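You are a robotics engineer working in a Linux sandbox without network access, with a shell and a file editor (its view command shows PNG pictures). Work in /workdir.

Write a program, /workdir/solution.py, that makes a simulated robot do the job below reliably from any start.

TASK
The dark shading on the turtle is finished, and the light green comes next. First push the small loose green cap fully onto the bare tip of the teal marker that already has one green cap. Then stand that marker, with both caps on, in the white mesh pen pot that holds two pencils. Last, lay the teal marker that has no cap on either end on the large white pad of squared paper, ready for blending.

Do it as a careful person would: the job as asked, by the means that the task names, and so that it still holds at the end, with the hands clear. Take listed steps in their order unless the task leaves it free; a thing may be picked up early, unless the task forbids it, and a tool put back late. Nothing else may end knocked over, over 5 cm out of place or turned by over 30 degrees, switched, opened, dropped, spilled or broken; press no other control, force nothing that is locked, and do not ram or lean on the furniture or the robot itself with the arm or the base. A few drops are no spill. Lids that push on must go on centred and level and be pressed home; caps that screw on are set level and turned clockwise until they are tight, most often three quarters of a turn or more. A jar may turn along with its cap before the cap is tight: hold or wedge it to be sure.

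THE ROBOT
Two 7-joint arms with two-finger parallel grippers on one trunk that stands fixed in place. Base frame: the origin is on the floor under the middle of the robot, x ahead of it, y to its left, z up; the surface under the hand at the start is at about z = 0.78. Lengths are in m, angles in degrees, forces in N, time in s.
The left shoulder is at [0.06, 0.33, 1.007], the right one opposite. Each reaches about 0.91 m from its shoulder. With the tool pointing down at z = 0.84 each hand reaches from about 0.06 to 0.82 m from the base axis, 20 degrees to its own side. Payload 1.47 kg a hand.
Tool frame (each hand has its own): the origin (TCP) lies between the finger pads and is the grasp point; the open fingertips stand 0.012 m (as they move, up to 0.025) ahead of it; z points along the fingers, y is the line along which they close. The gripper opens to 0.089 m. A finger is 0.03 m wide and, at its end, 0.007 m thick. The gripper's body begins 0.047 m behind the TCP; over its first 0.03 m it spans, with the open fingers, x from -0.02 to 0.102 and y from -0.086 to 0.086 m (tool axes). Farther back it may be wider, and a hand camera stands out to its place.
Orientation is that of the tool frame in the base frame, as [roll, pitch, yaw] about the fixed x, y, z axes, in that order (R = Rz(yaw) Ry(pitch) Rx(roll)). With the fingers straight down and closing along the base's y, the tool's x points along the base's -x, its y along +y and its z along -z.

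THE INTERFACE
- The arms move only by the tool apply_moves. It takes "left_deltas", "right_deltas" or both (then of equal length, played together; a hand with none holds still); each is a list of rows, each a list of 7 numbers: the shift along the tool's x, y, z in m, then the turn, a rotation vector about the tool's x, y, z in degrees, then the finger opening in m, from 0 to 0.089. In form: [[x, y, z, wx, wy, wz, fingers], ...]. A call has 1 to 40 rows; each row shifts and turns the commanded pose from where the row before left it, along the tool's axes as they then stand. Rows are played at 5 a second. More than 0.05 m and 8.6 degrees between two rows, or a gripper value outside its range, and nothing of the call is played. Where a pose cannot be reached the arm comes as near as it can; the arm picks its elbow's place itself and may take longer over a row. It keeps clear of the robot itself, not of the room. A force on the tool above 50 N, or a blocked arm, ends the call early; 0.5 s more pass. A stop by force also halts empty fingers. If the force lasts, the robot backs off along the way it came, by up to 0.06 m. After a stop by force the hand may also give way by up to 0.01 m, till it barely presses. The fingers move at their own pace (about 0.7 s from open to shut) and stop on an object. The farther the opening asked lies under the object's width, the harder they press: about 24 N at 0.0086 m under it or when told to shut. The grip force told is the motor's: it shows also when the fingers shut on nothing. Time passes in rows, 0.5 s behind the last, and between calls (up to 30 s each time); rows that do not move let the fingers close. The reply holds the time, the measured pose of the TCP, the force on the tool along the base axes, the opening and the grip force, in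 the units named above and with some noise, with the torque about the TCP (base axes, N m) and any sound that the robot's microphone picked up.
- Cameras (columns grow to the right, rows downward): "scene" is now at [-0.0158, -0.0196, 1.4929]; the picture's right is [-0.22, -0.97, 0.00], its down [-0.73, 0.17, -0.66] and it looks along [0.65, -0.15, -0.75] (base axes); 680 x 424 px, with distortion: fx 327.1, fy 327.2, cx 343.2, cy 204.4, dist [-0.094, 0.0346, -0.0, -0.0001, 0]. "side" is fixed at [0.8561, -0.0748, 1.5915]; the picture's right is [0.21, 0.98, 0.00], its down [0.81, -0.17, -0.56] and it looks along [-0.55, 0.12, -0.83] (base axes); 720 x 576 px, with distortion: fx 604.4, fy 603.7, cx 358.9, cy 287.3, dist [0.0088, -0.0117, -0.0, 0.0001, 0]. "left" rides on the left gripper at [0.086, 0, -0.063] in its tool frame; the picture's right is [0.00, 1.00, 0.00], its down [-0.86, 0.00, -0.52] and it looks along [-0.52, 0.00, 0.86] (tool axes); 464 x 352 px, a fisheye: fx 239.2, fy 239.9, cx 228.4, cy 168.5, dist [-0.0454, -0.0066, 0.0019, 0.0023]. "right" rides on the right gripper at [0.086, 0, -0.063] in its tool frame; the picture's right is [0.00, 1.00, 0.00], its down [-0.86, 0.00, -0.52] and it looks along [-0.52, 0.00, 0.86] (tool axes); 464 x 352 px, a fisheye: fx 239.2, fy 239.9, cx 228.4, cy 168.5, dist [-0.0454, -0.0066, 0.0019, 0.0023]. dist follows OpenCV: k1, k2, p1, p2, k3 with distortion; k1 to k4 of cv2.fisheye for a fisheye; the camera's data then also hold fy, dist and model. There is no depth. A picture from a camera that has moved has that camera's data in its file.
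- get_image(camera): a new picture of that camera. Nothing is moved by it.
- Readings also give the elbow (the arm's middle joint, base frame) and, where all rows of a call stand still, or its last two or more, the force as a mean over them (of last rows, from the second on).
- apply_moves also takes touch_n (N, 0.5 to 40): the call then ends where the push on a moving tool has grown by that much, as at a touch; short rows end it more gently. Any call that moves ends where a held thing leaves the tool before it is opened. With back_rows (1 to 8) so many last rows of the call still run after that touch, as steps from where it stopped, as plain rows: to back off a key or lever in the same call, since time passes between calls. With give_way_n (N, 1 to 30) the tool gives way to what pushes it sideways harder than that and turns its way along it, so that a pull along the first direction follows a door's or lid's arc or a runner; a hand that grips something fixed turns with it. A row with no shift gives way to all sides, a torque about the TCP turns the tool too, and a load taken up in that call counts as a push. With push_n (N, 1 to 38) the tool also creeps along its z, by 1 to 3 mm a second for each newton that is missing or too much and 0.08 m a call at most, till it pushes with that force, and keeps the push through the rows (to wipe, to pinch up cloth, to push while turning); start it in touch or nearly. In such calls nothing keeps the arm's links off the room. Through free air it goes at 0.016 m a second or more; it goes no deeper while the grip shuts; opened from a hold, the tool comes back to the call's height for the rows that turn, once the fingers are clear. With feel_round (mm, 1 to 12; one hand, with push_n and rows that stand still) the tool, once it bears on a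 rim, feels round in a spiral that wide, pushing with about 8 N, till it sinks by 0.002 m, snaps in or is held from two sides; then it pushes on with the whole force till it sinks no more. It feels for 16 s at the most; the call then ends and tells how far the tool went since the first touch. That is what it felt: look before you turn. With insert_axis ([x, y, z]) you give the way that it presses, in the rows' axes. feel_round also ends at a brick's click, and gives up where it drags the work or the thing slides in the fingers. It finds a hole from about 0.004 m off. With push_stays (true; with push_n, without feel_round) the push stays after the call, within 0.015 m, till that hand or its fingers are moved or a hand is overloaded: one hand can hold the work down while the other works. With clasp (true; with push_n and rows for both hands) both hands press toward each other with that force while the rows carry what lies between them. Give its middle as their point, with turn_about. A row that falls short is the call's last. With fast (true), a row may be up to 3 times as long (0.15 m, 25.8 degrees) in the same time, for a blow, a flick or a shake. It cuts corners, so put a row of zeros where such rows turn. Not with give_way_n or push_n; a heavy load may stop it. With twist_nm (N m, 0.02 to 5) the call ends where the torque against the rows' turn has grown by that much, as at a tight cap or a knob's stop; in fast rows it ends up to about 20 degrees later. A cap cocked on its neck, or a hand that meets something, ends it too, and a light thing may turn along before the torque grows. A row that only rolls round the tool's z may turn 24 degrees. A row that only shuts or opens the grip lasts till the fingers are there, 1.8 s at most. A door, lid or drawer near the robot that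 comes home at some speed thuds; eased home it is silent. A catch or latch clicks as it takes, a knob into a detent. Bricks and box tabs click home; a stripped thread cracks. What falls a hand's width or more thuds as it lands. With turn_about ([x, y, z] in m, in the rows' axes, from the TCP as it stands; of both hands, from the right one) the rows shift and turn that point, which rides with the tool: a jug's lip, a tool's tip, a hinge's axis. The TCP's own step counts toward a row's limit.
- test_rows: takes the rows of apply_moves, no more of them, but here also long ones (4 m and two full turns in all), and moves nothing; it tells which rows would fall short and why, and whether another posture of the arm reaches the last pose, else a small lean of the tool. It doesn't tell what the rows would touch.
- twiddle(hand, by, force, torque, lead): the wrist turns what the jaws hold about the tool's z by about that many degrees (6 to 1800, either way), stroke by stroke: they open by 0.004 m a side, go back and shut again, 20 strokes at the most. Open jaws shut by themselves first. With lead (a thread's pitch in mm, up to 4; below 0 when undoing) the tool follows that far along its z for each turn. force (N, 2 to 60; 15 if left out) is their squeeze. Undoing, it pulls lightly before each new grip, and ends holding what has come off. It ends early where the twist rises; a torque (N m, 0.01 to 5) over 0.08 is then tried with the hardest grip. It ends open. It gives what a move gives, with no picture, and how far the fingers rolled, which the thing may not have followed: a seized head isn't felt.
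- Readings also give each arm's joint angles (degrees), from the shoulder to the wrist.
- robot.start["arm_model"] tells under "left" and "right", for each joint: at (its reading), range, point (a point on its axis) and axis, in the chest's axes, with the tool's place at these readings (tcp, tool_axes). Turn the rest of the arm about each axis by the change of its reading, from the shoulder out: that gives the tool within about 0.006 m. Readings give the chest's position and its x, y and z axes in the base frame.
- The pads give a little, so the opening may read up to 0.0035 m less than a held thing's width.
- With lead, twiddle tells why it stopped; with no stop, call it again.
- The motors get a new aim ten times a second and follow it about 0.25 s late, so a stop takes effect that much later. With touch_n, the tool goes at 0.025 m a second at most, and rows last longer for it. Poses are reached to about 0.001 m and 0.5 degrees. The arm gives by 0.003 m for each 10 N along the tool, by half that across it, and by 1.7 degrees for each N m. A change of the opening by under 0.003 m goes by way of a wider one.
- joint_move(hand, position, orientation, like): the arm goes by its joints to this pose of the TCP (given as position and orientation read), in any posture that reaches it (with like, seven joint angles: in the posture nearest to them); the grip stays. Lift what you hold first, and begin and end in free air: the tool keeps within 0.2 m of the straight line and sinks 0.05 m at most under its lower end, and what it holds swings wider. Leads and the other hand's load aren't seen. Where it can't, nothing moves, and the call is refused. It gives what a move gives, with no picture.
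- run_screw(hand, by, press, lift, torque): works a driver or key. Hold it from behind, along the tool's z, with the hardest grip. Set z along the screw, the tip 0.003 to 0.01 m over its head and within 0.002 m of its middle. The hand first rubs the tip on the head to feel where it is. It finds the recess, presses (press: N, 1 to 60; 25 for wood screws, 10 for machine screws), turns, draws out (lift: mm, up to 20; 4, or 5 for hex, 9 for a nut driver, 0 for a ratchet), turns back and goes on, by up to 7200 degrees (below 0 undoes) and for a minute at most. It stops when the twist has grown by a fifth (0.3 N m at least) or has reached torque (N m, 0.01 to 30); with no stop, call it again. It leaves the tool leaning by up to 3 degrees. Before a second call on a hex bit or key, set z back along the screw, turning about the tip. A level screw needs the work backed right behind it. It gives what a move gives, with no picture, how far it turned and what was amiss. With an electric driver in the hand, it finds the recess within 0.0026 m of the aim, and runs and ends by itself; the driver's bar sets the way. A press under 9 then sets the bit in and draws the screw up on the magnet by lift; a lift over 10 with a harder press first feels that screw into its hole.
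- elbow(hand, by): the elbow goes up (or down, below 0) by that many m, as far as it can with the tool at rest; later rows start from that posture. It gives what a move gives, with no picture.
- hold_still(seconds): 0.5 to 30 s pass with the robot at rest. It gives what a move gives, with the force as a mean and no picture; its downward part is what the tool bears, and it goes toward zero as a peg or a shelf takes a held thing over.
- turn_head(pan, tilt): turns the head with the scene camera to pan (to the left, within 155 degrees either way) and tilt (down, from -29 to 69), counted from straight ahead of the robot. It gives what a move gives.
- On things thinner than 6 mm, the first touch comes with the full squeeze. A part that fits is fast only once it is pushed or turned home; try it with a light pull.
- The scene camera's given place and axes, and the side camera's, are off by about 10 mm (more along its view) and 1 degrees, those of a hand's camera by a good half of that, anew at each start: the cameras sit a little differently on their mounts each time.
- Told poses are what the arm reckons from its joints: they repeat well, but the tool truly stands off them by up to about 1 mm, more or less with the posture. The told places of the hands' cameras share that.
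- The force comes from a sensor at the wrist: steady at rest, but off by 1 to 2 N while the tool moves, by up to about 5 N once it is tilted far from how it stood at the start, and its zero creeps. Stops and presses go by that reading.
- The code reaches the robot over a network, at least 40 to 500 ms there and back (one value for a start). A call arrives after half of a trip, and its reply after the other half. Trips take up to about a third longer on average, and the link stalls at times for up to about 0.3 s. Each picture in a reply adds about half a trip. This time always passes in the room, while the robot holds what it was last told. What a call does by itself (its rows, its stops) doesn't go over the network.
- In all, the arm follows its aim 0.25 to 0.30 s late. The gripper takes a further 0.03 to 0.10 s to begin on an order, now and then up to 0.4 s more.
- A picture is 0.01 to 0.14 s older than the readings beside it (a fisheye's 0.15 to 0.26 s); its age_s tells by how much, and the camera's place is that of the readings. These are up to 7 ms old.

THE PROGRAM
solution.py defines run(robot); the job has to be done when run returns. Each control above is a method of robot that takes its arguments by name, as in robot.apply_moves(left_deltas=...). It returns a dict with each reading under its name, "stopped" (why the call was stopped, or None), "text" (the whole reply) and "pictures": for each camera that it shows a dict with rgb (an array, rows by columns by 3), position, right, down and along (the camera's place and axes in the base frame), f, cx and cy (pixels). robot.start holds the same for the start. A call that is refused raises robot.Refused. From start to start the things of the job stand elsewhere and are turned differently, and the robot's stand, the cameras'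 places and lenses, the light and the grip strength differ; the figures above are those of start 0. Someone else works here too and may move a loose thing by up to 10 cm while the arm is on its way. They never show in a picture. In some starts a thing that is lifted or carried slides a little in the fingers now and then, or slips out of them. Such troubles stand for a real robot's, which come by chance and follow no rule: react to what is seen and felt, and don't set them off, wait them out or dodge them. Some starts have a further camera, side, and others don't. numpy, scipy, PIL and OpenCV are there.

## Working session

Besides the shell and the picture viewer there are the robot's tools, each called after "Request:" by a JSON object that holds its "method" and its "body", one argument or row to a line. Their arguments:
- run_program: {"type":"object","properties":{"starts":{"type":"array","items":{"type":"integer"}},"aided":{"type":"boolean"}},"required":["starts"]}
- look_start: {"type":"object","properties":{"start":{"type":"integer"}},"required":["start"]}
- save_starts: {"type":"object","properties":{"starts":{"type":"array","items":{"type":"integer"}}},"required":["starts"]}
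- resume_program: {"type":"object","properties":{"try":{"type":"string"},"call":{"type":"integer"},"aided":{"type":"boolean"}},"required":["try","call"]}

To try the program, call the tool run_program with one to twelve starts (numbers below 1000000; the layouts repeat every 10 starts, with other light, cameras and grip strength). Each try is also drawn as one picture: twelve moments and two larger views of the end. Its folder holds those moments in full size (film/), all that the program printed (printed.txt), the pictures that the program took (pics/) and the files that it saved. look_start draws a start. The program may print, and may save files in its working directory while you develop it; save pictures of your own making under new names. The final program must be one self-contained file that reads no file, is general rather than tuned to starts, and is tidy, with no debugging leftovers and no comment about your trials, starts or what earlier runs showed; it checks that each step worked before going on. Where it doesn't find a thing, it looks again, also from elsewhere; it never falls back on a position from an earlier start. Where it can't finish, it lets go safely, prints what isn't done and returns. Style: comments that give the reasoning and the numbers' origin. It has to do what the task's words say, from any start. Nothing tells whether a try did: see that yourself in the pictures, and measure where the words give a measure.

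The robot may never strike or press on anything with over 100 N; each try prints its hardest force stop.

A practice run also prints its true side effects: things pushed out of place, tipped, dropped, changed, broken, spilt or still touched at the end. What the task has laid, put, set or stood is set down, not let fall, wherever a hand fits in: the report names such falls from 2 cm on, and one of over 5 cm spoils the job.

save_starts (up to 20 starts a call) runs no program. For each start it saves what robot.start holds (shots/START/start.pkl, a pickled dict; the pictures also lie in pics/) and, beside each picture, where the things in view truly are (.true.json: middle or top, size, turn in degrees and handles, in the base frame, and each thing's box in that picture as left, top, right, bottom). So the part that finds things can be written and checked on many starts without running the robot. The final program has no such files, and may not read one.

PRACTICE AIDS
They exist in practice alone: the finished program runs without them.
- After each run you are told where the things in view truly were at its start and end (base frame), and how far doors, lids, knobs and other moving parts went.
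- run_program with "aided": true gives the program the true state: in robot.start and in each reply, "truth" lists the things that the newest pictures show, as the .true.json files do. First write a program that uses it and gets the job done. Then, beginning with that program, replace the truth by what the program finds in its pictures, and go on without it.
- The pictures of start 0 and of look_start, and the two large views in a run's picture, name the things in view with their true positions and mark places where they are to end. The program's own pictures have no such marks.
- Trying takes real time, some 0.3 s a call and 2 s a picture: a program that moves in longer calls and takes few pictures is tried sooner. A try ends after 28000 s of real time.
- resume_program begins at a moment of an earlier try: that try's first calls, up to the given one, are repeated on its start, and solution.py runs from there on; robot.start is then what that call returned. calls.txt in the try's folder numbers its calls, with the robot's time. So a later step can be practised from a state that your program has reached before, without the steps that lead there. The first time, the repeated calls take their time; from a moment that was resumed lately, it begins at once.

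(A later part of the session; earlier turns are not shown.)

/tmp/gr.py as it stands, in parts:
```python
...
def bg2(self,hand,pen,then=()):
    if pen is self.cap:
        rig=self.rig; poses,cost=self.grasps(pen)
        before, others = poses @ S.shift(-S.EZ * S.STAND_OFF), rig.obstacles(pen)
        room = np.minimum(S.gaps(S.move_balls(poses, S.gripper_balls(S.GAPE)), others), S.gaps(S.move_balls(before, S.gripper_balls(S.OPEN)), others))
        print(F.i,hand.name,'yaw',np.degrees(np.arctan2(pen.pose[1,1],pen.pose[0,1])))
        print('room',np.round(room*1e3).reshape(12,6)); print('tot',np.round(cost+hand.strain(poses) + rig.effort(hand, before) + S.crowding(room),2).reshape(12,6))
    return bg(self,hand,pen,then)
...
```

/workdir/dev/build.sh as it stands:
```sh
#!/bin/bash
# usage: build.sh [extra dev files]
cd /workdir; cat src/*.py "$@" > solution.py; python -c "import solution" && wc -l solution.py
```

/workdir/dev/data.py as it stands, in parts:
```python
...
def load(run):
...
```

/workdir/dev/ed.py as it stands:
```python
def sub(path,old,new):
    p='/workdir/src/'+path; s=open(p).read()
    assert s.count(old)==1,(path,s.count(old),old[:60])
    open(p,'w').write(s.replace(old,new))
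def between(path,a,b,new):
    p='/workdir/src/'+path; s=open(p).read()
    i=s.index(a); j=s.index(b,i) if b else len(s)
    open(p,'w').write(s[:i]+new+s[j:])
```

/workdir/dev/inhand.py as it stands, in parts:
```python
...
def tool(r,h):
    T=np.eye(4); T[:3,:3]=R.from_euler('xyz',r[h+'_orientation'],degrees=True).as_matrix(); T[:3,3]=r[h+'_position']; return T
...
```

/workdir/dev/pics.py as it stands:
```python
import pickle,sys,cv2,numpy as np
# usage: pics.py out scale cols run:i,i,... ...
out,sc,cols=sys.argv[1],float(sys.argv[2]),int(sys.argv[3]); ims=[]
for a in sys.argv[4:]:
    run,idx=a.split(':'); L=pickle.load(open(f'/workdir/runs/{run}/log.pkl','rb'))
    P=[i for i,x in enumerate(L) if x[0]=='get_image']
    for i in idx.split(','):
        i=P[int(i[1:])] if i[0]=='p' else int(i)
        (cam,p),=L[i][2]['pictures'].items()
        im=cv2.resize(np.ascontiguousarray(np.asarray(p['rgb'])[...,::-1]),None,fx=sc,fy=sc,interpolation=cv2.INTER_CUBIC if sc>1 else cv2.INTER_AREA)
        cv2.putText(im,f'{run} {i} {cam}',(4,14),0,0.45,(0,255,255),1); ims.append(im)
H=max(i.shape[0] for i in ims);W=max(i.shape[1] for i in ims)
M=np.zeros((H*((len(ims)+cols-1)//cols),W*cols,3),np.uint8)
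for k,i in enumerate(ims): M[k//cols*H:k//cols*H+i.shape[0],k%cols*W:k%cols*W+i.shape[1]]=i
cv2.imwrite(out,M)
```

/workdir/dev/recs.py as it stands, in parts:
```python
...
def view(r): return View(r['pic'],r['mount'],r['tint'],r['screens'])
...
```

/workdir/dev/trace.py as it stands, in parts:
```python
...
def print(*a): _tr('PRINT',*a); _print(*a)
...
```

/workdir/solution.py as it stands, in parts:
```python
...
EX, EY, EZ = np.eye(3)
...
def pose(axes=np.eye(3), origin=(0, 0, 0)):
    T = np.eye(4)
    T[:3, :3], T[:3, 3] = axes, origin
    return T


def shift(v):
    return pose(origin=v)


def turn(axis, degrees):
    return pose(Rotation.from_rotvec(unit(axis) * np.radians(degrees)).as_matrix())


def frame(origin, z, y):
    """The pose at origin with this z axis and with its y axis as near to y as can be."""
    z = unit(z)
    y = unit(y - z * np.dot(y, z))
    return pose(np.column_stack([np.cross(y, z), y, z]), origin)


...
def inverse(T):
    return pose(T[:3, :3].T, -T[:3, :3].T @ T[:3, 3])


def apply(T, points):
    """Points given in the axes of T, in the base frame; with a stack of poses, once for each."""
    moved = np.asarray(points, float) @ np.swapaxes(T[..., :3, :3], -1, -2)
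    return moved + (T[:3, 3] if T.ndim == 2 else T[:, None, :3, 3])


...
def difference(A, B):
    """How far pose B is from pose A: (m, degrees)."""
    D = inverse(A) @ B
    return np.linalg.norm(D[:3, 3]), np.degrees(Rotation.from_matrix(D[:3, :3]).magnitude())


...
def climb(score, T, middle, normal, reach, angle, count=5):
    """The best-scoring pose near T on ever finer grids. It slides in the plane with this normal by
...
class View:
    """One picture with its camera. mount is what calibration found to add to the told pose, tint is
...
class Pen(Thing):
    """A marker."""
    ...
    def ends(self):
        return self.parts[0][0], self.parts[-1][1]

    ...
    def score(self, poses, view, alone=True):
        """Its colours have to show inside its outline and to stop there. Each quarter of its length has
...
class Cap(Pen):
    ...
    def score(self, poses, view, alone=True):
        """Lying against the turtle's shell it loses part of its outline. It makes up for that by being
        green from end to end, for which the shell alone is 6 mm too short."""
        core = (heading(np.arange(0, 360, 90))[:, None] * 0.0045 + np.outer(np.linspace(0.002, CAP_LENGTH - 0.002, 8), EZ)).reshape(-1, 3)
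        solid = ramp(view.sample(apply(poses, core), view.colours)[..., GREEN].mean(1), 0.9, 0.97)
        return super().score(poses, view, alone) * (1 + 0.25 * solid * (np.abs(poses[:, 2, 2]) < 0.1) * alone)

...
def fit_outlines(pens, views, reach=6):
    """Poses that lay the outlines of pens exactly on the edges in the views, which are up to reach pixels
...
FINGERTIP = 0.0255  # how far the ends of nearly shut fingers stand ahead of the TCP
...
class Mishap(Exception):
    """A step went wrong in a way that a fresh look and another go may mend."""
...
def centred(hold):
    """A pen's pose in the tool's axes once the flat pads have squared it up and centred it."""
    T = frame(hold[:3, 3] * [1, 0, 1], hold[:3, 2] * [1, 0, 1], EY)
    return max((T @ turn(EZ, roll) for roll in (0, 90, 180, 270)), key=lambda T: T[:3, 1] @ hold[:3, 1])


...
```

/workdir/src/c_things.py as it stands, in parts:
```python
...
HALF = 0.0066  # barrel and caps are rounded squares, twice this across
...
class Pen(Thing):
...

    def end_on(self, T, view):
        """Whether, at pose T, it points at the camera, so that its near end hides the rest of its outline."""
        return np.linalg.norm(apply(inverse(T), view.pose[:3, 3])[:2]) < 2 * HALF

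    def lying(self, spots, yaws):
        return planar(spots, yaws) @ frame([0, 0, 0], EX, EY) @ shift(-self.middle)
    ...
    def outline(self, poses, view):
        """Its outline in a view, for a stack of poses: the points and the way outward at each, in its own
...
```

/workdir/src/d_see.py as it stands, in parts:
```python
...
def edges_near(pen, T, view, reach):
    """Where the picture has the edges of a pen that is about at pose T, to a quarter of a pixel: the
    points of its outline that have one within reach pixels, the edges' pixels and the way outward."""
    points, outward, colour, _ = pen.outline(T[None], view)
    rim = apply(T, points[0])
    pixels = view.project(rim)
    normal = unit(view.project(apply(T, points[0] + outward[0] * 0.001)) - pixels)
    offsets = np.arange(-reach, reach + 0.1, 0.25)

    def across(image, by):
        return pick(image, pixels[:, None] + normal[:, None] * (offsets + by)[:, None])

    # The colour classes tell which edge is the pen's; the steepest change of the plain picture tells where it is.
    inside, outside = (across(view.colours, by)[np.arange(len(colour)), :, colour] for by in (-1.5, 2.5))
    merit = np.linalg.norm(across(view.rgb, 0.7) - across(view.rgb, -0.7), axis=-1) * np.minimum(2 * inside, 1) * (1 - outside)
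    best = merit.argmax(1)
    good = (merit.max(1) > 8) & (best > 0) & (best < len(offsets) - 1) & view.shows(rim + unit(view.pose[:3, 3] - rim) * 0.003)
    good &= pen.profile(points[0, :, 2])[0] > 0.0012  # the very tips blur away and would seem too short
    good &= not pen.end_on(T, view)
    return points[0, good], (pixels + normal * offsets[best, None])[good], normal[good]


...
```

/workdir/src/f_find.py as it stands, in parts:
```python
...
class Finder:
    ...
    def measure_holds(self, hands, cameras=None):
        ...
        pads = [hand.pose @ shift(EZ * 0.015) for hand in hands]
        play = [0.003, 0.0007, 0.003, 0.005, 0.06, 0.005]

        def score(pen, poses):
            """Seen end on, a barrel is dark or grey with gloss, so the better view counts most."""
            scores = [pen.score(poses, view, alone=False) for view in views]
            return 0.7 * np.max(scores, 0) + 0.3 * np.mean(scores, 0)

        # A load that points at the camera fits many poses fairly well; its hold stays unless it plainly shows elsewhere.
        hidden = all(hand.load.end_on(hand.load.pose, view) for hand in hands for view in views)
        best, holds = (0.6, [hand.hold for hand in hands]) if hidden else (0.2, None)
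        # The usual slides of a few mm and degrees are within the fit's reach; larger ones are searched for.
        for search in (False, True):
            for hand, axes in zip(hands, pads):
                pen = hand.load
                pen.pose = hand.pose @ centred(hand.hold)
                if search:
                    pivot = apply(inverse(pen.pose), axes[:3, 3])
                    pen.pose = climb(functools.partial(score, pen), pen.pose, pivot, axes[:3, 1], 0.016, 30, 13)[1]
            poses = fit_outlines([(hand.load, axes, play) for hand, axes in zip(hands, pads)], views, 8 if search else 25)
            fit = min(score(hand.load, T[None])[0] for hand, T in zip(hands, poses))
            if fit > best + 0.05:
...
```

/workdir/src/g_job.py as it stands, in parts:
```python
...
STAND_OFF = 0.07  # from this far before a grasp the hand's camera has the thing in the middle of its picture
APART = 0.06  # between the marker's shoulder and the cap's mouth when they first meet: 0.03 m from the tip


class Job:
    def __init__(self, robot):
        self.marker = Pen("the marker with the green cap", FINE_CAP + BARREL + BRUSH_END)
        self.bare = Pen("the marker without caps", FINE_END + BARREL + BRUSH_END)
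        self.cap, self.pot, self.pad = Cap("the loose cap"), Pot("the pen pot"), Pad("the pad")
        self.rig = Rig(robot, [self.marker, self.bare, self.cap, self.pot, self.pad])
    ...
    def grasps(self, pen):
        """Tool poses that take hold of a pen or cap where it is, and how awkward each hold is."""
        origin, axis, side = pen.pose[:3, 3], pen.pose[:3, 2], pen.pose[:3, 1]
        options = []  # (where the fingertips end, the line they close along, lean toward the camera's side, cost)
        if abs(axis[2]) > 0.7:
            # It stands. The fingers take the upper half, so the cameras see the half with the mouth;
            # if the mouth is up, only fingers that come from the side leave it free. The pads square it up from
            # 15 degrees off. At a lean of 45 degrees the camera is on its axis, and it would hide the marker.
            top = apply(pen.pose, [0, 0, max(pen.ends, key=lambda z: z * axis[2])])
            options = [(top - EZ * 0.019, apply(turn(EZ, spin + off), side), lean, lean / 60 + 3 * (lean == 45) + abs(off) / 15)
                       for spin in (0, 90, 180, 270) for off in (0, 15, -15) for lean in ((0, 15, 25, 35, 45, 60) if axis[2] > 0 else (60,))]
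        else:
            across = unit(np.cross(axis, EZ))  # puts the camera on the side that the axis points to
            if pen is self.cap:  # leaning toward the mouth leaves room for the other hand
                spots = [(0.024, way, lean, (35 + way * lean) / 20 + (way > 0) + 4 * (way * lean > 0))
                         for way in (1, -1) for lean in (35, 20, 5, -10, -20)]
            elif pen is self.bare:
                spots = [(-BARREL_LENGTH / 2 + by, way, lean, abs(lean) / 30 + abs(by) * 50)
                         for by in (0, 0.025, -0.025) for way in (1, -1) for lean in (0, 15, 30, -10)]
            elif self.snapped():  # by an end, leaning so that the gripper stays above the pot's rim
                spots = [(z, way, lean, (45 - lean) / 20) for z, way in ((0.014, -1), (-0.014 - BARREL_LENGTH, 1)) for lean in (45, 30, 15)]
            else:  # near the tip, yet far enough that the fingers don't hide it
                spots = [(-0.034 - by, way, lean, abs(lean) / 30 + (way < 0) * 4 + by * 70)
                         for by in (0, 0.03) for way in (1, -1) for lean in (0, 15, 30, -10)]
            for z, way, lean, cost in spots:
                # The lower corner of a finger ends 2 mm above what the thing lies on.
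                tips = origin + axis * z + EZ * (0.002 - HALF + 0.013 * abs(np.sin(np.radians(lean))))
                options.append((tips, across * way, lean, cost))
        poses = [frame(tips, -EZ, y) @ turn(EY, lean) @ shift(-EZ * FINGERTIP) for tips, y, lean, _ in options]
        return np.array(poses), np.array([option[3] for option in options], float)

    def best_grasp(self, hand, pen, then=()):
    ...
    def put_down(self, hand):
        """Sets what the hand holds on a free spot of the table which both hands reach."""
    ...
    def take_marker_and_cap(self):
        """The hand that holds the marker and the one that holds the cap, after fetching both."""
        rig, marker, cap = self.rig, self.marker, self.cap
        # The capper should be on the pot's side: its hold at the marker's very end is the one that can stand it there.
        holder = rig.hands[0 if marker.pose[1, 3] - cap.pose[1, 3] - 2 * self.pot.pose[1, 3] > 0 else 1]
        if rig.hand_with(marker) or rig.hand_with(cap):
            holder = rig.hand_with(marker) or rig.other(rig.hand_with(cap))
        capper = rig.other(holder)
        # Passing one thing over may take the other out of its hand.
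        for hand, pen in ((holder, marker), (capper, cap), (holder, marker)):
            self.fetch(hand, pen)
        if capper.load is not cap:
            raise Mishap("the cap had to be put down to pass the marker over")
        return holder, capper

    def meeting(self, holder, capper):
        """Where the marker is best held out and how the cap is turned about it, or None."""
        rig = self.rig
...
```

```bash
cd /workdir && for s in 148 128; do echo == $s; sed -n '/sight C/,$p' runs/021_start$s/trace.txt | cut -c1-200 | grep -v "sight pad\|sight B\|withdraw"; done
```

```text
== 148
23 t50 sight C True [(0.95,0.0),(0.35,0.0)] [520.0,-81.0,797.0] err[0.2,-0.7,-0.8] 0deg  
25 t54 sight M True [(0.72,0.0),(0.24,0.0)] [707.0,188.0,786.0] err[-1.1,-0.3,-0.7] 0deg  
27 t59 sight M True [(0.93,0.36),(0.93,0.36)] [705.0,188.0,786.0] err[-2.5,-0.4,-0.7] 0deg  
29 t66 feel left 3 False left 0.6  [0.4, -0.3, 0.1]
31 t67 fingers left 0 0.0136
36 t82 sight C True [(0.95,0.44),(0.21,0.14)] [520.0,-81.0,797.0] err[0.3,-1.4,-0.8] 0deg  
36 t82 sight pot True [(0.61,0.34)] [497.0,-147.0,828.0] err[0.2,-2.3,-0.8] 0deg  
38 t88 feel right 3 False left 0.9  [-0.2, 0.2, 0.1]
40 t90 fingers right 0 0.0136
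41 t92 meeting left ('[596.0,180.0,889.0]', [0.48, -0.84, 0.26]) cpu0.6
47 t104 hold  M slid[0.1,-0.1,1.5] 2.7d err[-1.6,0.6,-1.5] 1deg C slid[-1.7,0.7,2.0] -0.7d err[-0.9,0.4,-2.3] 148deg | miss[3.6,0.1,57.4] 2.8d
50 t106 hold  M slid[-0.4,0.6,2.6] -2.6d err[-3.3,-0.3,-2.9] 2deg C slid[-0.6,-1.5,-1.1] -2.1d err[-1.0,0.4,0.3] 142deg | miss[-7.4,-2.1,35.1] 2.9d
53 t108 hold  M slid[-0.1,-0.4,2.8] -4.1d err[-4.0,-1.0,-4.6] 6deg C slid[-0.5,0.2,-0.2] 1.5d err[-1.2,0.7,-0.6] 144deg | miss[-7.6,-0.5,34.6] 4.5d
56 t110 hold  M slid[0.5,0.1,3.5] -5.5d err[-5.1,-2.2,-6.1] 11deg C slid[0.2,0.1,-0.4] 0.2d err[-1.4,-0.1,0.7] 152deg | miss[-10.3,-0.8,35.2] 5.5d
58 t117 feel right 3 False left 0.9 gap [0.0,0.9,-3.7] [0.4, 0.3, 0.0]
60 t134 feel right 12 False left 4.9 gap [3.1,-4.3,-23.1] [-6.5, -0.6, -1.9]
61 t138 PRINT While capping the marker: the right hand didn't get where it should.
62 t139 untangle left
63 t140 untangle right
63 t140 meeting left ('[596.0,180.0,889.0]', [0.48, -0.84, 0.26]) cpu0.7
69 t147 hold  M slid[-0.7,0.0,-0.8] 1.8d err[-4.5,-3.2,-6.1] 10deg C slid[-0.5,0.1,-0.0] -0.4d err[-1.5,0.0,0.4] 147deg | miss[3.1,-0.2,59.8] 2.0d
72 t149 hold  M slid[-0.2,0.1,-2.2] 3.5d err[-3.9,-2.3,-5.0] 6deg C slid[1.6,0.3,1.0] -2.5d err[-1.0,0.2,-1.3] 144deg | miss[7.6,0.4,34.6] 4.5d
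75 t151 hold  M slid[-0.2,0.2,-0.8] 1.2d err[-3.8,-2.0,-4.6] 5deg C slid[-0.3,-0.2,-0.5] 0.2d err[-0.9,0.7,-0.4] 134deg | miss[1.3,-0.2,35.2] 1.4d
77 t156 feel right 3 True left 15.2 gap [1.1,0.1,12.7] [-0.1, -0.8, 0.3]
79 t172 feel right 12 True left 12.4 gap [11.4,-5.1,-31.8] [-0.5, -0.9, -0.5]
80 t177 PRINT While capping the marker: the cap didn't snap on.
80 t177 meeting left ('[596.0,180.0,889.0]', [0.48, -0.84, 0.26]) cpu0.7
86 t183 hold  M slid[0.0,-0.4,0.5] -1.3d err[-3.3,-1.2,-5.0] 6deg C slid[-0.7,0.0,-0.1] 2.1d err[-1.6,0.5,-0.7] 144deg | miss[-2.7,-0.4,59.8] 2.5d
89 t185 hold  M slid[0.4,0.1,1.3] -1.9d err[-3.7,-1.7,-5.5] 8deg C slid[-0.2,0.1,-0.2] 0.6d err[-1.3,-0.2,-0.7] 149deg | miss[-3.7,0.5,35.5] 1.7d
92 t187 hold  M slid[1.2,-0.0,2.4] -5.0d err[-3.9,-2.5,-6.1] 13deg C slid[-0.4,0.4,0.1] 0.8d err[-1.2,0.5,-0.8] 152deg | miss[-7.9,-0.1,33.7] 5.3d
95 t189 hold  M slid[-0.7,0.2,0.4] 1.1d err[-4.5,-2.8,-6.6] 12deg C slid[0.8,-0.7,-0.5] -1.1d err[-1.1,0.2,0.4] 162deg | miss[0.2,-0.3,35.0] 1.5d
97 t196 feel right 3 False left 1.5 gap [-0.0,1.6,-3.9] [0.2, 0.5, 0.0]
98 t200 !!  stopped in row 2 (right hand): it sank and bears again, or is held from two sides; the com 
99 t202 feel right 12 False left 2.5 gap [4.6,0.2,-19.5] [-3.0, -0.4, -2.7]
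100 t207 PRINT While capping the marker: the cap didn't snap on.
100 t207 meeting left ('[596.0,180.0,889.0]', [0.48, -0.84, 0.26]) cpu0.7
103 t209 hold  M slid[-0.6,-0.5,-1.1] 1.4d err[-4.4,-3.2,-5.7] 12deg C slid[-0.6,0.4,0.4] 0.6d err[-1.1,0.2,-0.3] 147deg | miss[4.0,-0.7,60.6] 1.9d
106 t211 hold  M slid[-0.7,0.3,-1.3] 2.4d err[-4.4,-2.7,-5.3] 9deg C slid[0.0,-0.0,-0.3] -0.4d err[-1.0,-0.1,0.3] 144deg | miss[4.1,0.7,35.2] 1.9d
109 t212 hold  M slid[0.2,0.1,-2.4] 3.1d err[-3.5,-1.9,-3.9] 6deg C slid[0.9,0.0,0.7] -1.4d err[-1.3,0.4,-0.8] 142deg | miss[6.7,0.5,34.4] 3.8d
112 t214 hold  M slid[-0.3,0.2,0.2] -0.2d err[-3.9,-2.1,-4.0] 6deg C slid[-0.5,-0.3,-0.2] -0.2d err[-1.5,0.2,-0.3] 133deg | miss[-1.4,-0.8,35.6] 0.6d
114 t220 feel right 3 True left 11.5 gap [1.9,-1.3,8.2] [-0.5, 0.0, -0.7]
116 t236 feel right 12 True left 10.2 gap [10.7,-5.6,-30.0] [-0.6, -0.8, -1.2]
117 t241 PRINT While capping the marker: the cap didn't snap on.
118 t241 hold  M slid[0.2,0.3,-3.4] 4.0d err[-2.5,-0.5,-2.6] 2deg
121 t256 feel left 2.5 True left 8.1 gap [-176.5,388.1,245.1] [-0.2, 0.6, 0.4]
122 t257 fingers left 0.025 0.0252
124 t259 hold  C slid[0.0,0.5,0.0] 0.0d err[-1.6,-3.8,-1.2] 50deg
124 t259 PRINT While clearing the hands: there is no place to put the loose cap down
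129 t276 sight M True [(0.78,0.0),(0.31,0.0)] [535.0,99.0,786.0] err[-1.8,-0.2,-0.7] 0deg  
131 t283 sight M True [(0.59,0.37),(0.58,0.37)] [536.0,99.0,786.0] err[-1.2,-0.1,-0.7] 0deg  
133 t289 feel left 3 False left 1.1  [0.1, 0.0, 0.1]
135 t291 fingers left 0 0.0136
136 t293 meeting left ('[536.0,180.0,889.0]', [0.48, -0.84, 0.26]) cpu0.7
138 t303 !! thud stopped in row 27 (right hand): the held thing left the tool; the commanded pose is now th 
138 t303 PRINT While capping the marker: the loose cap slipped out of the fingers.
140 t309 sight C True [(1.22,0.0),(0.41,0.0)] [520.0,51.0,786.0] err[1.5,-2.0,-1.2] 154deg unclear 
142 t312 sight C True [(1.2,0.6),(0.36,0.16)] [521.0,51.0,786.0] err[1.9,-1.8,-1.2] 155deg unclear 
144 t322 sight C True [(1.21,0.6),(0.55,0.1)] [520.0,53.0,786.0] err[1.2,0.0,-1.2] 154deg unclear 
146 t328 sight C True [(1.22,0.6),(0.96,0.09)] [520.0,52.0,786.0] err[1.2,-0.9,-1.2] 154deg  
148 t334 feel right 3 False left 1.3  [0.1, 0.3, 0.0]
150 t336 fingers right 0 0.0136
151 t338 meeting left ('[536.0,100.0,889.0]', [-0.48, -0.84, 0.26]) cpu0.7
157 t355 hold  M slid[0.4,0.7,-0.5] 2.5d err[-0.6,0.1,-0.1] 1deg C slid[0.3,0.4,-1.0] -1.3d err[-0.2,-1.8,-1.2] 1deg | miss[4.9,-0.3,60.2] 2.7d
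160 t357 hold  M slid[0.2,-0.4,0.7] -0.2d err[-0.4,-0.3,-0.7] 1deg C slid[-0.9,-0.2,-0.5] 1.1d err[0.2,-0.4,-1.0] 0deg | miss[-1.6,-1.2,34.3] 0.7d
163 t359 hold  M slid[-0.2,-0.0,0.8] -0.4d err[-0.4,-0.3,-1.4] 0deg C slid[0.1,-0.1,-0.4] 0.2d err[-0.1,-1.3,-0.9] 0deg | miss[-1.6,0.4,35.4] 0.6d
165 t365 feel right 3 True left 2.4 gap [-0.4,0.3,0.5] [0.5, -0.5, 0.1]
166 t369 !! snap stopped in row 2 (right hand): it sank and bears again, or is held from two sides; the com 
167 t370 fingers left 0.025 0.0252
170 t372 hold  M slid[0.3,0.5,-0.2] 0.0d err[-1.2,-0.5,-1.5] 0deg
175 t390 hold  M slid[-2.9,-0.6,-4.9] 37.5d err[3.6,-34.5,16.0] 37deg
176 t390 sight pot False [] TRUE [497.0,-145.0,780.0]   
179 t401 sight pot True [(0.63,0.0)] [496.0,-145.0,828.0] err[-1.5,-0.5,-0.8] 0deg  
182 t409 hold  M slid[-0.0,0.0,0.0] -0.0d err[4.4,-37.3,-7.5] 37deg
185 t424 feel right 2.5 False left 2.6  [0.2, 0.7, 0.0]
186 t426 fingers right 0.025 0.0252
189 t431 sight pot True [(0.66,0.0)] [503.0,-195.0,828.0] err[0.5,-1.3,-0.8] 0deg  
193 t441 stands_in True err[-0.5,-62.4,5.5] 52deg
199 t458 feel right 3 False left 1.1  [0.2, 0.1, 0.2]
201 t460 fingers right 0 0.0136
204 t465 hold  B slid[0.2,0.1,-0.2] 1.0d err[1.3,-0.9,-0.1] 1deg
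205 t465 sight pot True [(0.46,0.32)] [504.0,-195.0,828.0] err[1.5,-1.3,-0.8] 0deg unclear 
208 t478 feel right 2.5 True left 8.5  [0.3, 0.4, 0.9]
209 t479 fingers right 0.025 0.0252
212 t484 lies_on True [[4.0,-80.0,7.0],[-79.0,38.0,7.0]]
213 t490 PRINT The job is done.
== 128
23 t52 sight C True [(0.96,0.0),(0.36,0.0)] [519.0,-80.0,798.0] err[-1.2,-0.3,0.2] 0deg  
25 t56 sight M True [(0.78,0.0),(0.26,0.0)] [708.0,188.0,787.0] err[0.2,-0.3,0.3] 0deg  
27 t62 sight M True [(0.96,0.38),(0.96,0.38)] [708.0,188.0,787.0] err[0.0,-0.9,0.3] 1deg  
29 t69 feel left 3 False left 1.8  [-0.1, -0.2, -0.1]
31 t71 fingers left 0 0.0132
36 t86 sight C True [(0.95,0.47),(0.95,0.47)] [519.0,-80.0,798.0] err[-0.9,-0.0,0.2] 0deg  
36 t86 sight pot True [(0.56,0.34)] [496.0,-146.0,829.0] err[-1.5,-1.0,0.2] 0deg  
38 t93 feel right 3 False left 0.5  [-0.2, 0.4, -0.1]
40 t95 fingers right 0 0.0132
41 t97 meeting left ('[596.0,180.0,890.0]', [0.48, -0.84, 0.26]) cpu0.6
42 t101 !!  stopped in row 12 (right hand): the held thing left the tool; the commanded pose is now th 
42 t101 PRINT While capping the marker: the loose cap slipped out of the fingers.
44 t103 sight C True [(0.91,0.0),(0.9,0.0)] [477.0,-63.0,787.0] err[-0.5,-0.6,-0.3] 1deg unclear 
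46 t106 sight C True [(1.13,0.4),(1.14,0.38)] [478.0,-61.0,787.0] err[0.3,1.3,-0.2] 1deg unclear 
48 t113 sight C True [(1.15,0.47),(1.15,0.47)] [478.0,-63.0,787.0] err[0.1,-0.5,-0.2] 1deg  
50 t121 sight C True [(1.03,0.5),(1.03,0.5)] [478.0,-62.0,787.0] err[0.1,0.1,-0.3] 0deg  
50 t121 sight pot True [(0.63,0.29)] [496.0,-147.0,829.0] err[-0.5,-2.3,0.2] 0deg  
52 t128 feel right 3 False left 0.4  [-0.6, 0.2, 0.0]
54 t130 fingers right 0 0.014
55 t132 !!  stopped in row 6 (right hand): the held thing left the tool; the commanded pose is now the 
55 t132 PRINT While capping the marker: the loose cap slipped out of the fingers.
57 t136 sight C True [(1.15,0.0),(1.15,0.0)] [471.0,-58.0,787.0] err[-1.0,0.1,-0.3] 1deg unclear 
59 t141 sight C True [(1.16,0.56),(1.15,0.56)] [471.0,-59.0,787.0] err[-1.1,-0.9,-0.3] 1deg unclear 
61 t145 sight C True [(1.12,0.56),(1.11,0.56)] [475.0,-59.0,787.0] err[2.8,-1.4,-0.2] 1deg unclear 
63 t154 sight C True [(1.04,0.56),(1.05,0.55)] [471.0,-59.0,787.0] err[-1.2,-0.5,-0.3] 1deg  
63 t154 sight pot True [(0.67,0.27)] [497.0,-148.0,829.0] err[-0.3,-2.8,0.2] 0deg  
65 t161 feel right 3 False left 1.0  [-0.5, 0.5, 0.2]
67 t163 fingers right 0 0.014
68 t165 meeting left ('[596.0,100.0,930.0]', [0.43, -0.75, 0.5]) cpu0.7
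75 t182 hold  M slid[-1.3,-0.4,-1.2] -0.5d err[0.5,1.4,0.3] 0deg C slid[0.4,0.2,-0.1] -2.6d err[0.6,-0.8,0.4] 29deg | miss[-1.5,2.6,61.5] 2.6d
78 t184 hold  M slid[0.2,-0.2,-0.3] -0.1d err[0.9,0.8,0.4] 1deg C slid[-0.4,0.2,1.0] 2.4d err[1.1,-0.6,-0.0] 26deg | miss[0.2,-1.1,34.5] 2.5d
80 t192 feel right 3 True left 3.8 gap [0.3,-0.4,1.4] [0.3, -0.9, 0.5]
81 t195 !! snap stopped in row 2 (right hand): it sank and bears again, or is held from two sides; the com 
82 t197 fingers left 0.025 0.0252
85 t199 hold  M slid[0.1,-0.3,-0.8] 0.9d err[-0.7,0.2,-0.4] 1deg
89 t212 hold  M slid[0.2,0.0,0.4] 0.0d err[0.0,0.5,-0.4] 0deg
90 t212 sight pot False [] TRUE [497.0,-145.0,780.0]   
93 t222 sight pot True [(0.64,0.0)] [498.0,-145.0,829.0] err[1.2,-0.5,0.2] 0deg  
96 t232 hold  M slid[-0.9,-0.0,0.7] 0.5d err[0.2,0.4,-0.1] 0deg
99 t246 feel right 2.5 True left 7.8  [-0.4, -0.1, 0.5]
100 t248 fingers right 0.025 0.0248
103 t254 sight pot True [(0.62,0.0)] [497.0,-146.0,829.0] err[0.2,-1.2,0.2] 0deg  
103 t254 stands_in True err[1.1,0.6,1.0] 1deg
109 t273 feel right 3 False left 1.0  [-0.4, 0.3, 0.1]
111 t275 fingers right 0 0.0136
114 t280 hold  B slid[0.8,0.2,-0.4] 1.4d err[-0.6,0.3,3.0] 0deg
115 t280 sight pot True [(0.35,0.29)] [496.0,-147.0,829.0] err[-1.5,-1.8,0.2] 0deg unclear 
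118 t294 feel right 2.5 True left 10.7  [0.1, 0.1, 0.3]
119 t296 fingers right 0.025 0.0252
122 t300 lies_on True [[15.0,-80.0,9.0],[-78.0,30.0,10.0]]
124 t309 PRINT The job is done.
```

```bash
cd /workdir && python dev/pics.py /tmp/a.png 1.15 3 021_start118:63 021_start138:61 021_start148:175,46,47,50,156,157,170 && for r in 118 138 148 128; do python dev/replay.py 021 021_start$r & done; wait
```

```text
021_start138 104 105 27
021_start118 120 121 33
021_start128 124 125 35
021_start148 213 214 69
```

View /tmp/a.png

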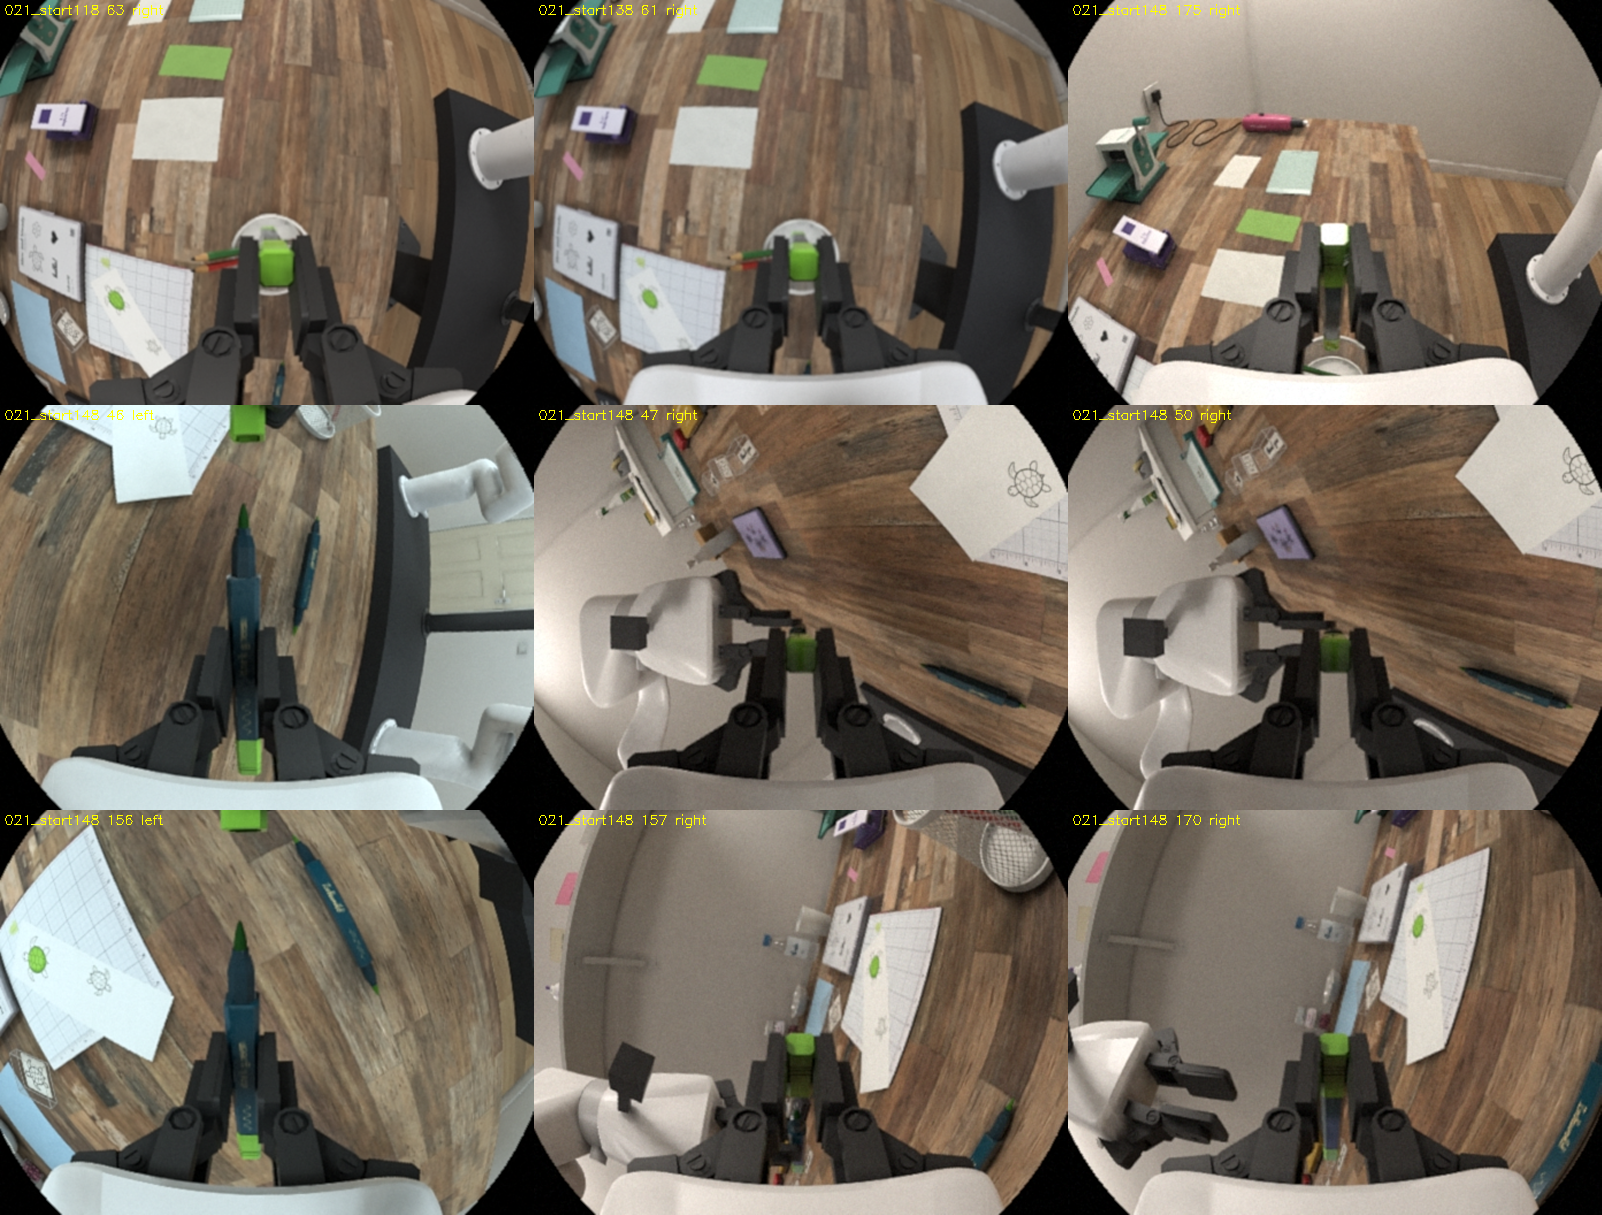

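```bash
cd /workdir/dev && python - <<'EOF'
from ed import sub
# take back the end-on patches
sub('c_things.py','''    def end_on(self, T, view):
        """Whether, at pose T, it points at the camera, so that its near end hides the rest of its outline."""
        return np.linalg.norm(apply(inverse(T), view.pose[:3, 3])[:2]) < 2 * HALF

''','')
sub('d_see.py','''    good &= not pen.end_on(T, view)
''','')
sub('f_find.py','''        # A load that points at the camera fits many poses fairly well; its hold stays unless it plainly shows elsewhere.
        hidden = all(hand.load.end_on(hand.load.pose, view) for hand in hands for view in views)
        best, holds = (0.6, [hand.hold for hand in hands]) if hidden else (0.2, None)
        # The usual slides of a few mm and degrees are within the fit's reach; larger ones are searched for.
''','''        # The usual slides of a few mm and degrees are within the fit's reach; larger ones are searched for.
        best, holds = 0.2, None
''')
sub('g_job.py','''            # if the mouth is up, only fingers that come from the side leave it free. The pads square it up from
            # 15 degrees off. At a lean of 45 degrees the camera is on its axis, and it would hide the marker.
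''','''            # if the mouth is up, only fingers that come from the side leave it free.
''')
sub('g_job.py','''            options = [(top - EZ * 0.019, apply(turn(EZ, spin + off), side), lean, lean / 60 + 3 * (lean == 45) + abs(off) / 15)
                       for spin in (0, 90, 180, 270) for off in (0, 15, -15) for lean in ((0, 15, 25, 35, 45, 60) if axis[2] > 0 else (60,))]
''','''            leans = (0, -10, -20, 15, 30, 45, 60) if axis[2] > 0 else (60,)
            options = [(top - EZ * 0.019, apply(turn(EZ, spin), side), lean, abs(lean) / 40) for spin in (0, 90, 180, 270) for lean in leans]
''')
EOF
cd /workdir; dev/build.sh dev/trace.py; cp solution.py dev/sol_022.py
sed -i 's/sol_021/sol_022/; s/reshape(12,6)/reshape(4,7)/g; s/s.i>=37/s.i>=39/' /tmp/gr.py; python /tmp/gr.py | tail -18
```

```text
1808 solution.py
room [[-13.  -9.  -8. -16.  -2.   6.   9.]
 [-15. -28. -32.  -9.   6.  18.  21.]
 [-13. -17. -13.  -8. -12. -14. -14.]
 [  6.  13.  15. -22. -40. -32. -34.]]
tot [[ inf  inf  inf  inf  inf  inf  inf]
 [ inf  inf  inf  inf 4.8  3.6   inf]
 [ inf  inf  inf  inf  inf  inf  inf]
 [3.55 2.42 2.35  inf  inf  inf  inf]]
35 right yaw 90.23956358109652
room [[-13.  -9.  -8. -16.  -2.   6.   9.]
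 [-15. -28. -32.  -9.   6.  18.  21.]
 [-13. -17. -13.  -8. -12. -14. -14.]
 [  6.  13.  15. -22. -40. -32. -34.]]
tot [[ inf  inf  inf  inf  inf  inf  inf]
 [ inf  inf  inf  inf 4.8  3.6   inf]
 [ inf  inf  inf  inf  inf  inf  inf]
 [3.55 2.42 2.35  inf  inf  inf  inf]]
While capping the marker: the right hand didn't get where it should.Traceback (most recent call last):
  File "/tmp/gr.py", line 24, in <module>
    try: S._run(S._L)
         ~~~~~~^^^^^^
  File "/workdir/dev/sol_022.py", line 1708, in run
    Job(robot).carry_out()
    ~~~~~~~~~~~~~~~~~~~~^^
  File "/workdir/dev/sol_022.py", line 1694, in carry_out
    rig.untangle(hand)
    ~~~~~~~~~~~~^^^^^^
  File "/workdir/dev/sol_022.py", line 1763, in g
    try: r=f(self,*a,**k)
           ~^^^^^^^^^^^^^
  File "/workdir/dev/sol_022.py", line 1058, in untangle
    self.withdraw(hand)
    ~~~~~~~~~~~~~^^^^^^
  File "/workdir/dev/sol_022.py", line 1763, in g
    try: r=f(self,*a,**k)
           ~^^^^^^^^^^^^^
  File "/workdir/dev/sol_022.py", line 1045, in withdraw
    if difference(hand.pose, hand.rest)[0] > 0.01 and self.play({hand: self.route(hand, hand.rest)[0]}):
                                                      ~~~~~~~~~^^^^^^^^^^^^^^^^^^^^^^^^^^^^^^^^^^^^^^^^
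  File "/workdir/dev/sol_022.py", line 946, in play
    if self.call("apply_moves", **deltas, **options)["stopped"]:
       ~~~~~~~~~^^^^^^^^^^^^^^^^^^^^^^^^^^^^^^^^^^^^
  File "/workdir/dev/sol_022.py", line 910, in call
    hand.read(reply)
    ~~~~~~~~~^^^^^^^
  File "/workdir/dev/sol_022.py", line 853, in read
    angles = Rotation.from_euler("xyz", reply[self.name + "_orientation"], degrees=True)
                                        ~~~~~^^^^^^^^^^^^^^^^^^^^^^^^^^^^
KeyError: 'left_orientation'
```

```bash
cd /workdir/dev && python - <<'EOF'
from ed import sub
sub('g_job.py','''APART = 0.06  # between the marker's shoulder and the cap's mouth when they first meet: 0.03 m from the tip
''','''APART = 0.06  # between the marker's shoulder and the cap's mouth when they first meet: 0.03 m from the tip


def hides_marker(tool, cap):
    """Whether a cap's mouth points away from the camera of the tool that holds it. Cap and fingers would
    then hide a marker before it or in it, and neither could the tip be lined up nor the pot be hit."""
    return tool[..., :3, 0] @ cap[:3, 2] > 0.2
''')
sub('g_job.py','''                spots = [(0.024, way, lean, (35 + way * lean) / 20 + (way > 0) + 4 * (way * lean > 0))
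                         for way in (1, -1) for lean in (35, 20, 5, -10, -20)]
''','''                spots = [(0.024, way, lean, (35 - lean) / 20 + 4 * (lean < 0)) for way in (1, -1) for lean in (35, 20, 5, -10, -20)]
''')
sub('g_job.py','''        poses = [frame(tips, -EZ, y) @ turn(EY, lean) @ shift(-EZ * FINGERTIP) for tips, y, lean, _ in options]
        return np.array(poses), np.array([option[3] for option in options], float)
''','''        poses = np.array([frame(tips, -EZ, y) @ turn(EY, lean) @ shift(-EZ * FINGERTIP) for tips, y, lean, _ in options])
        return poses, np.array([option[3] for option in options]) + 8.0 * (pen is self.cap) * hides_marker(poses, pen.pose)
''')
sub('g_job.py','''            raise Mishap("the cap had to be put down to pass the marker over")
''','''            raise Mishap("the cap had to be put down to pass the marker over")
        if hides_marker(capper.pose, cap.pose):
            self.put_down(capper)
            raise Mishap("the cap had to be put down to be taken another way")
''')
EOF
cd /workdir; dev/build.sh dev/trace.py; cp solution.py dev/sol_022.py; ls dev/rec | tr '\n' ' '
cat > /tmp/own.py <<'EOF'
import sys,pickle,glob,numpy as np
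sys.path.insert(0,'/workdir')
import solution as S
from solution import *
from builtins import print
play=[0.003, 0.0007, 0.003, 0.005, 0.06, 0.005]
files=sorted(glob.glob('/workdir/dev/rec/*.pkl'))[int(sys.argv[1])::2]
for f in files:
    R=pickle.load(open(f,'rb')); n=0
    for k,r in enumerate(R):
        h=r['hands'][r['hand']]
        if not r['loads'] or not h['load']: continue
        if (k+1<len(R) and R[k+1]['loads'] and R[k+1]['i']==r['i']+1) or (R[k-1]['loads'] and R[k-1]['i']==r['i']-1): continue
        v=View(r['pic'],r['mount'],r['tint'],r['screens'])
        pen=Pen('m',h['parts']); axes=h['pose']@shift(EZ*0.015); sc=lambda P:pen.score(P,v,alone=False); P0=h['pose']@h['hold']
        s=f"{f[17:-4]} {r['i']} {h['load']}{len(h['parts'])} th {np.degrees(np.arctan2(-h['hold'][0,2],-h['hold'][2,2])):.0f} prior {sc(P0[None])[0]:.2f}"
        for search in (False,True):
            pen.pose=h['pose']@centred(h['hold'])
            if search:
                pivot=apply(inverse(pen.pose),axes[:3,3]); _,pen.pose=climb(sc,pen.pose,pivot,axes[:3,1],0.016,30,13)
            T,=fit_outlines([(pen,axes,play)],[v],8 if search else 25)
            s+=f" | {sc(T[None])[0]:.2f} {difference(T,P0)[1]:.1f}d {np.linalg.norm(apply(T,EZ*pen.ends[0])-apply(P0,EZ*pen.ends[0]))*1e3:.1f}mm"
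        print(s,flush=True)
EOF
(python /tmp/own.py 0 > /tmp/own0.txt &  python /tmp/own.py 1 > /tmp/own1.txt; wait); cat /tmp/own0.txt /tmp/own1.txt | wc -l; cat /tmp/own0.txt /tmp/own1.txt | grep " M3 " | sort -k5,5n | cut -c1-110
```

```text
1816 solution.py
014_start3.pkl 015_start10.pkl 015_start11.pkl 015_start12.pkl 015_start14.pkl 015_start15.pkl 015_start16.pkl 015_start17.pkl 015_start18.pkl 015_start19.pkl 017_start23.pkl 017_start30.pkl 017_start32.pkl 017_start46.pkl 019_start100.pkl 019_start101.pkl 019_start102.pkl 019_start103.pkl 019_start104.pkl 019_start105.pkl 019_start106.pkl 019_start107.pkl 019_start108.pkl 019_start109.pkl 020_start110.pkl 020_start113.pkl 020_start116.pkl 020_start117.pkl 020_start118.pkl 020_start126.pkl 021_start118.pkl 021_start128.pkl 021_start138.pkl 021_start148.pkl 95
021_start148 175 M3 th -80 prior 0.28 | 0.19 0.5d 1.3mm | 0.38 38.5d 93.0mm
021_start118 66 M3 th -51 prior 0.56 | 0.36 4.0d 12.0mm | 0.49 1.1d 3.7mm
021_start118 73 M3 th -51 prior 0.54 | 0.49 0.8d 2.9mm | 0.48 0.7d 5.7mm
021_start118 80 M3 th -51 prior 0.57 | 0.48 1.1d 3.0mm | 0.53 0.5d 6.2mm
021_start118 87 M3 th -51 prior 0.57 | 0.48 0.8d 2.8mm | 0.48 1.2d 2.5mm
020_start118 65 M3 th -45 prior 0.31 | 0.43 5.2d 14.4mm | 0.51 4.7d 14.6mm
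021_start148 182 M3 th -42 prior 0.11 | 0.32 7.7d 23.2mm | 0.42 13.6d 31.0mm
021_start118 63 M3 th -36 prior 0.42 | 0.50 4.4d 12.3mm | 0.48 16.1d 43.8mm
021_start138 61 M3 th -36 prior 0.35 | 0.51 3.6d 9.2mm | 0.48 4.2d 11.6mm
021_start138 68 M3 th -32 prior 0.49 | 0.53 10.2d 26.8mm | 0.55 0.2d 8.1mm
021_start138 75 M3 th -30 prior 0.41 | 0.43 4.9d 12.6mm | 0.45 5.0d 16.4mm
015_start18 116 M3 th -15 prior 0.40 | 0.36 0.6d 4.9mm | 0.37 0.5d 6.0mm
015_start18 118 M3 th -15 prior 0.40 | 0.36 0.6d 4.4mm | 0.36 0.6d 5.4mm
015_start18 120 M3 th -15 prior 0.36 | 0.39 0.5d 4.1mm | 0.35 4.8d 12.8mm
015_start18 122 M3 th -15 prior 0.40 | 0.34 0.7d 4.3mm | 0.35 0.6d 5.6mm
015_start18 127 M3 th -15 prior 0.51 | 0.50 0.4d 3.3mm | 0.47 0.4d 4.0mm
019_start102 65 M3 th -5 prior 0.75 | 0.74 0.2d 1.6mm | 0.74 0.2d 1.6mm
019_start105 58 M3 th -2 prior 0.54 | 0.57 0.7d 0.9mm | 0.57 0.6d 0.7mm
014_start3 60 M3 th -1 prior 0.73 | 0.74 0.3d 1.0mm | 0.76 0.8d 6.0mm
015_start11 69 M3 th -1 prior 0.73 | 0.71 0.6d 1.4mm | 0.71 0.6d 1.4mm
015_start12 60 M3 th -1 prior 0.53 | 0.55 0.5d 3.5mm | 0.60 2.0d 15.0mm
015_start15 61 M3 th -1 prior 0.53 | 0.55 0.9d 2.3mm | 0.57 0.8d 15.9mm
015_start19 59 M3 th -1 prior 0.79 | 0.78 0.2d 1.0mm | 0.78 0.3d 1.4mm
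019_start100 64 M3 th -1 prior 0.66 | 0.63 0.0d 2.4mm | 0.63 0.1d 2.3mm
019_start101 61 M3 th -1 prior 0.68 | 0.66 0.3d 0.8mm | 0.65 0.7d 2.6mm
019_start104 57 M3 th -1 prior 0.55 | 0.62 0.9d 3.7mm | 0.74 0.9d 22.9mm
019_start107 61 M3 th -1 prior 0.67 | 0.69 0.3d 1.0mm | 0.69 0.4d 1.3mm
020_start113 63 M3 th -1 prior 0.58 | 0.56 0.5d 2.3mm | 0.54 0.4d 1.6mm
015_start16 81 M3 th 0 prior 0.64 | 0.57 0.3d 1.8mm | 0.58 0.4d 1.2mm
015_start17 61 M3 th 0 prior 0.79 | 0.76 0.4d 3.3mm | 0.76 0.4d 3.4mm
017_start46 70 M3 th -0 prior 0.50 | 0.54 0.2d 1.4mm | 0.52 0.7d 1.4mm
019_start103 62 M3 th -0 prior 0.60 | 0.64 1.0d 2.4mm | 0.64 0.8d 2.2mm
019_start106 96 M3 th 0 prior 0.57 | 0.57 0.3d 0.2mm | 0.58 0.8d 1.6mm
019_start108 57 M3 th 0 prior 0.60 | 0.69 0.6d 2.6mm | 0.69 0.6d 3.0mm
019_start109 60 M3 th -0 prior 0.52 | 0.56 0.4d 2.6mm | 0.67 1.1d 21.1mm
020_start110 59 M3 th -0 prior 0.59 | 0.63 0.2d 2.3mm | 0.67 0.4d 20.6mm
020_start116 63 M3 th 0 prior 0.56 | 0.56 0.2d 2.0mm | 0.56 0.3d 1.7mm
020_start117 60 M3 th -0 prior 0.53 | 0.64 0.4d 3.6mm | 0.63 0.5d 4.3mm
020_start126 62 M3 th 0 prior 0.55 | 0.57 0.7d 2.1mm | 0.61 2.4d 11.9mm
021_start128 89 M3 th 56 prior 0.68 | 0.68 0.0d 0.5mm | 0.79 0.2d 11.4mm
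021_start128 96 M3 th 56 prior 0.62 | 0.62 0.5d 0.5mm | 0.75 1.9d 10.1mm
015_start14 177 M3 th 60 prior 0.61 | 0.60 2.9d 7.8mm | 0.69 14.1d 15.9mm
015_start14 192 M3 th 60 prior 0.60 | 0.60 2.1d 6.4mm | 0.61 2.2d 6.5mm
015_start14 131 M3 th 62 prior 0.63 | 0.65 0.4d 0.3mm | 0.69 3.2d 18.0mm
015_start14 140 M3 th 62 prior 0.62 | 0.63 0.4d 0.3mm | 0.69 4.7d 10.8mm
015_start14 148 M3 th 62 prior 0.59 | 0.60 0.1d 0.3mm | 0.64 4.5d 10.9mm
015_start14 156 M3 th 62 prior 0.62 | 0.61 0.2d 0.2mm | 0.70 8.6d 7.1mm
015_start14 163 M3 th 62 prior 0.58 | 0.58 0.7d 0.7mm | 0.60 4.6d 2.0mm
015_start14 170 M3 th 62 prior 0.63 | 0.62 2.8d 7.9mm | 0.70 8.5d 6.9mm
015_start14 199 M3 th 62 prior 0.64 | 0.72 2.5d 6.3mm | 0.77 11.5d 15.6mm
015_start14 74 M3 th 62 prior 0.67 | 0.65 0.4d 0.6mm | 0.70 1.8d 13.2mm
015_start14 82 M3 th 62 prior 0.64 | 0.66 0.1d 0.4mm | 0.72 3.0d 14.1mm
015_start14 124 M3 th 63 prior 0.64 | 0.63 0.8d 0.9mm | 0.70 1.2d 13.8mm
015_start14 185 M3 th 63 prior 0.62 | 0.62 2.5d 6.6mm | 0.66 0.1d 5.6mm
015_start14 89 M3 th 63 prior 0.65 | 0.65 0.7d 1.0mm | 0.70 4.5d 11.0mm
015_start14 96 M3 th 63 prior 0.64 | 0.67 0.3d 0.9mm | 0.70 3.5d 12.5mm
015_start14 103 M3 th 64 prior 0.67 | 0.68 0.4d 1.0mm | 0.73 4.2d 11.7mm
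015_start14 110 M3 th 64 prior 0.67 | 0.66 0.3d 0.6mm | 0.70 2.5d 10.9mm
015_start14 117 M3 th 64 prior 0.67 | 0.67 0.8d 0.4mm | 0.75 3.5d 12.5mm
015_start14 211 M3 th 65 prior 0.72 | 0.73 8.5d 18.2mm | 0.70 10.9d 18.7mm
015_start14 221 M3 th 73 prior 0.61 | 0.60 1.4d 3.0mm | 0.67 3.1d 13.5mm
015_start14 230 M3 th 75 prior 0.58 | 0.57 0.0d 0.8mm | 0.65 6.9d 10.6mm
015_start14 239 M3 th 75 prior 0.58 | 0.58 0.7d 1.6mm | 0.67 9.3d 9.6mm
015_start14 248 M3 th 75 prior 0.56 | 0.58 0.3d 1.0mm | 0.66 9.0d 9.1mm
015_start14 257 M3 th 75 prior 0.58 | 0.57 0.3d 1.0mm | 0.65 5.6d 13.0mm
```

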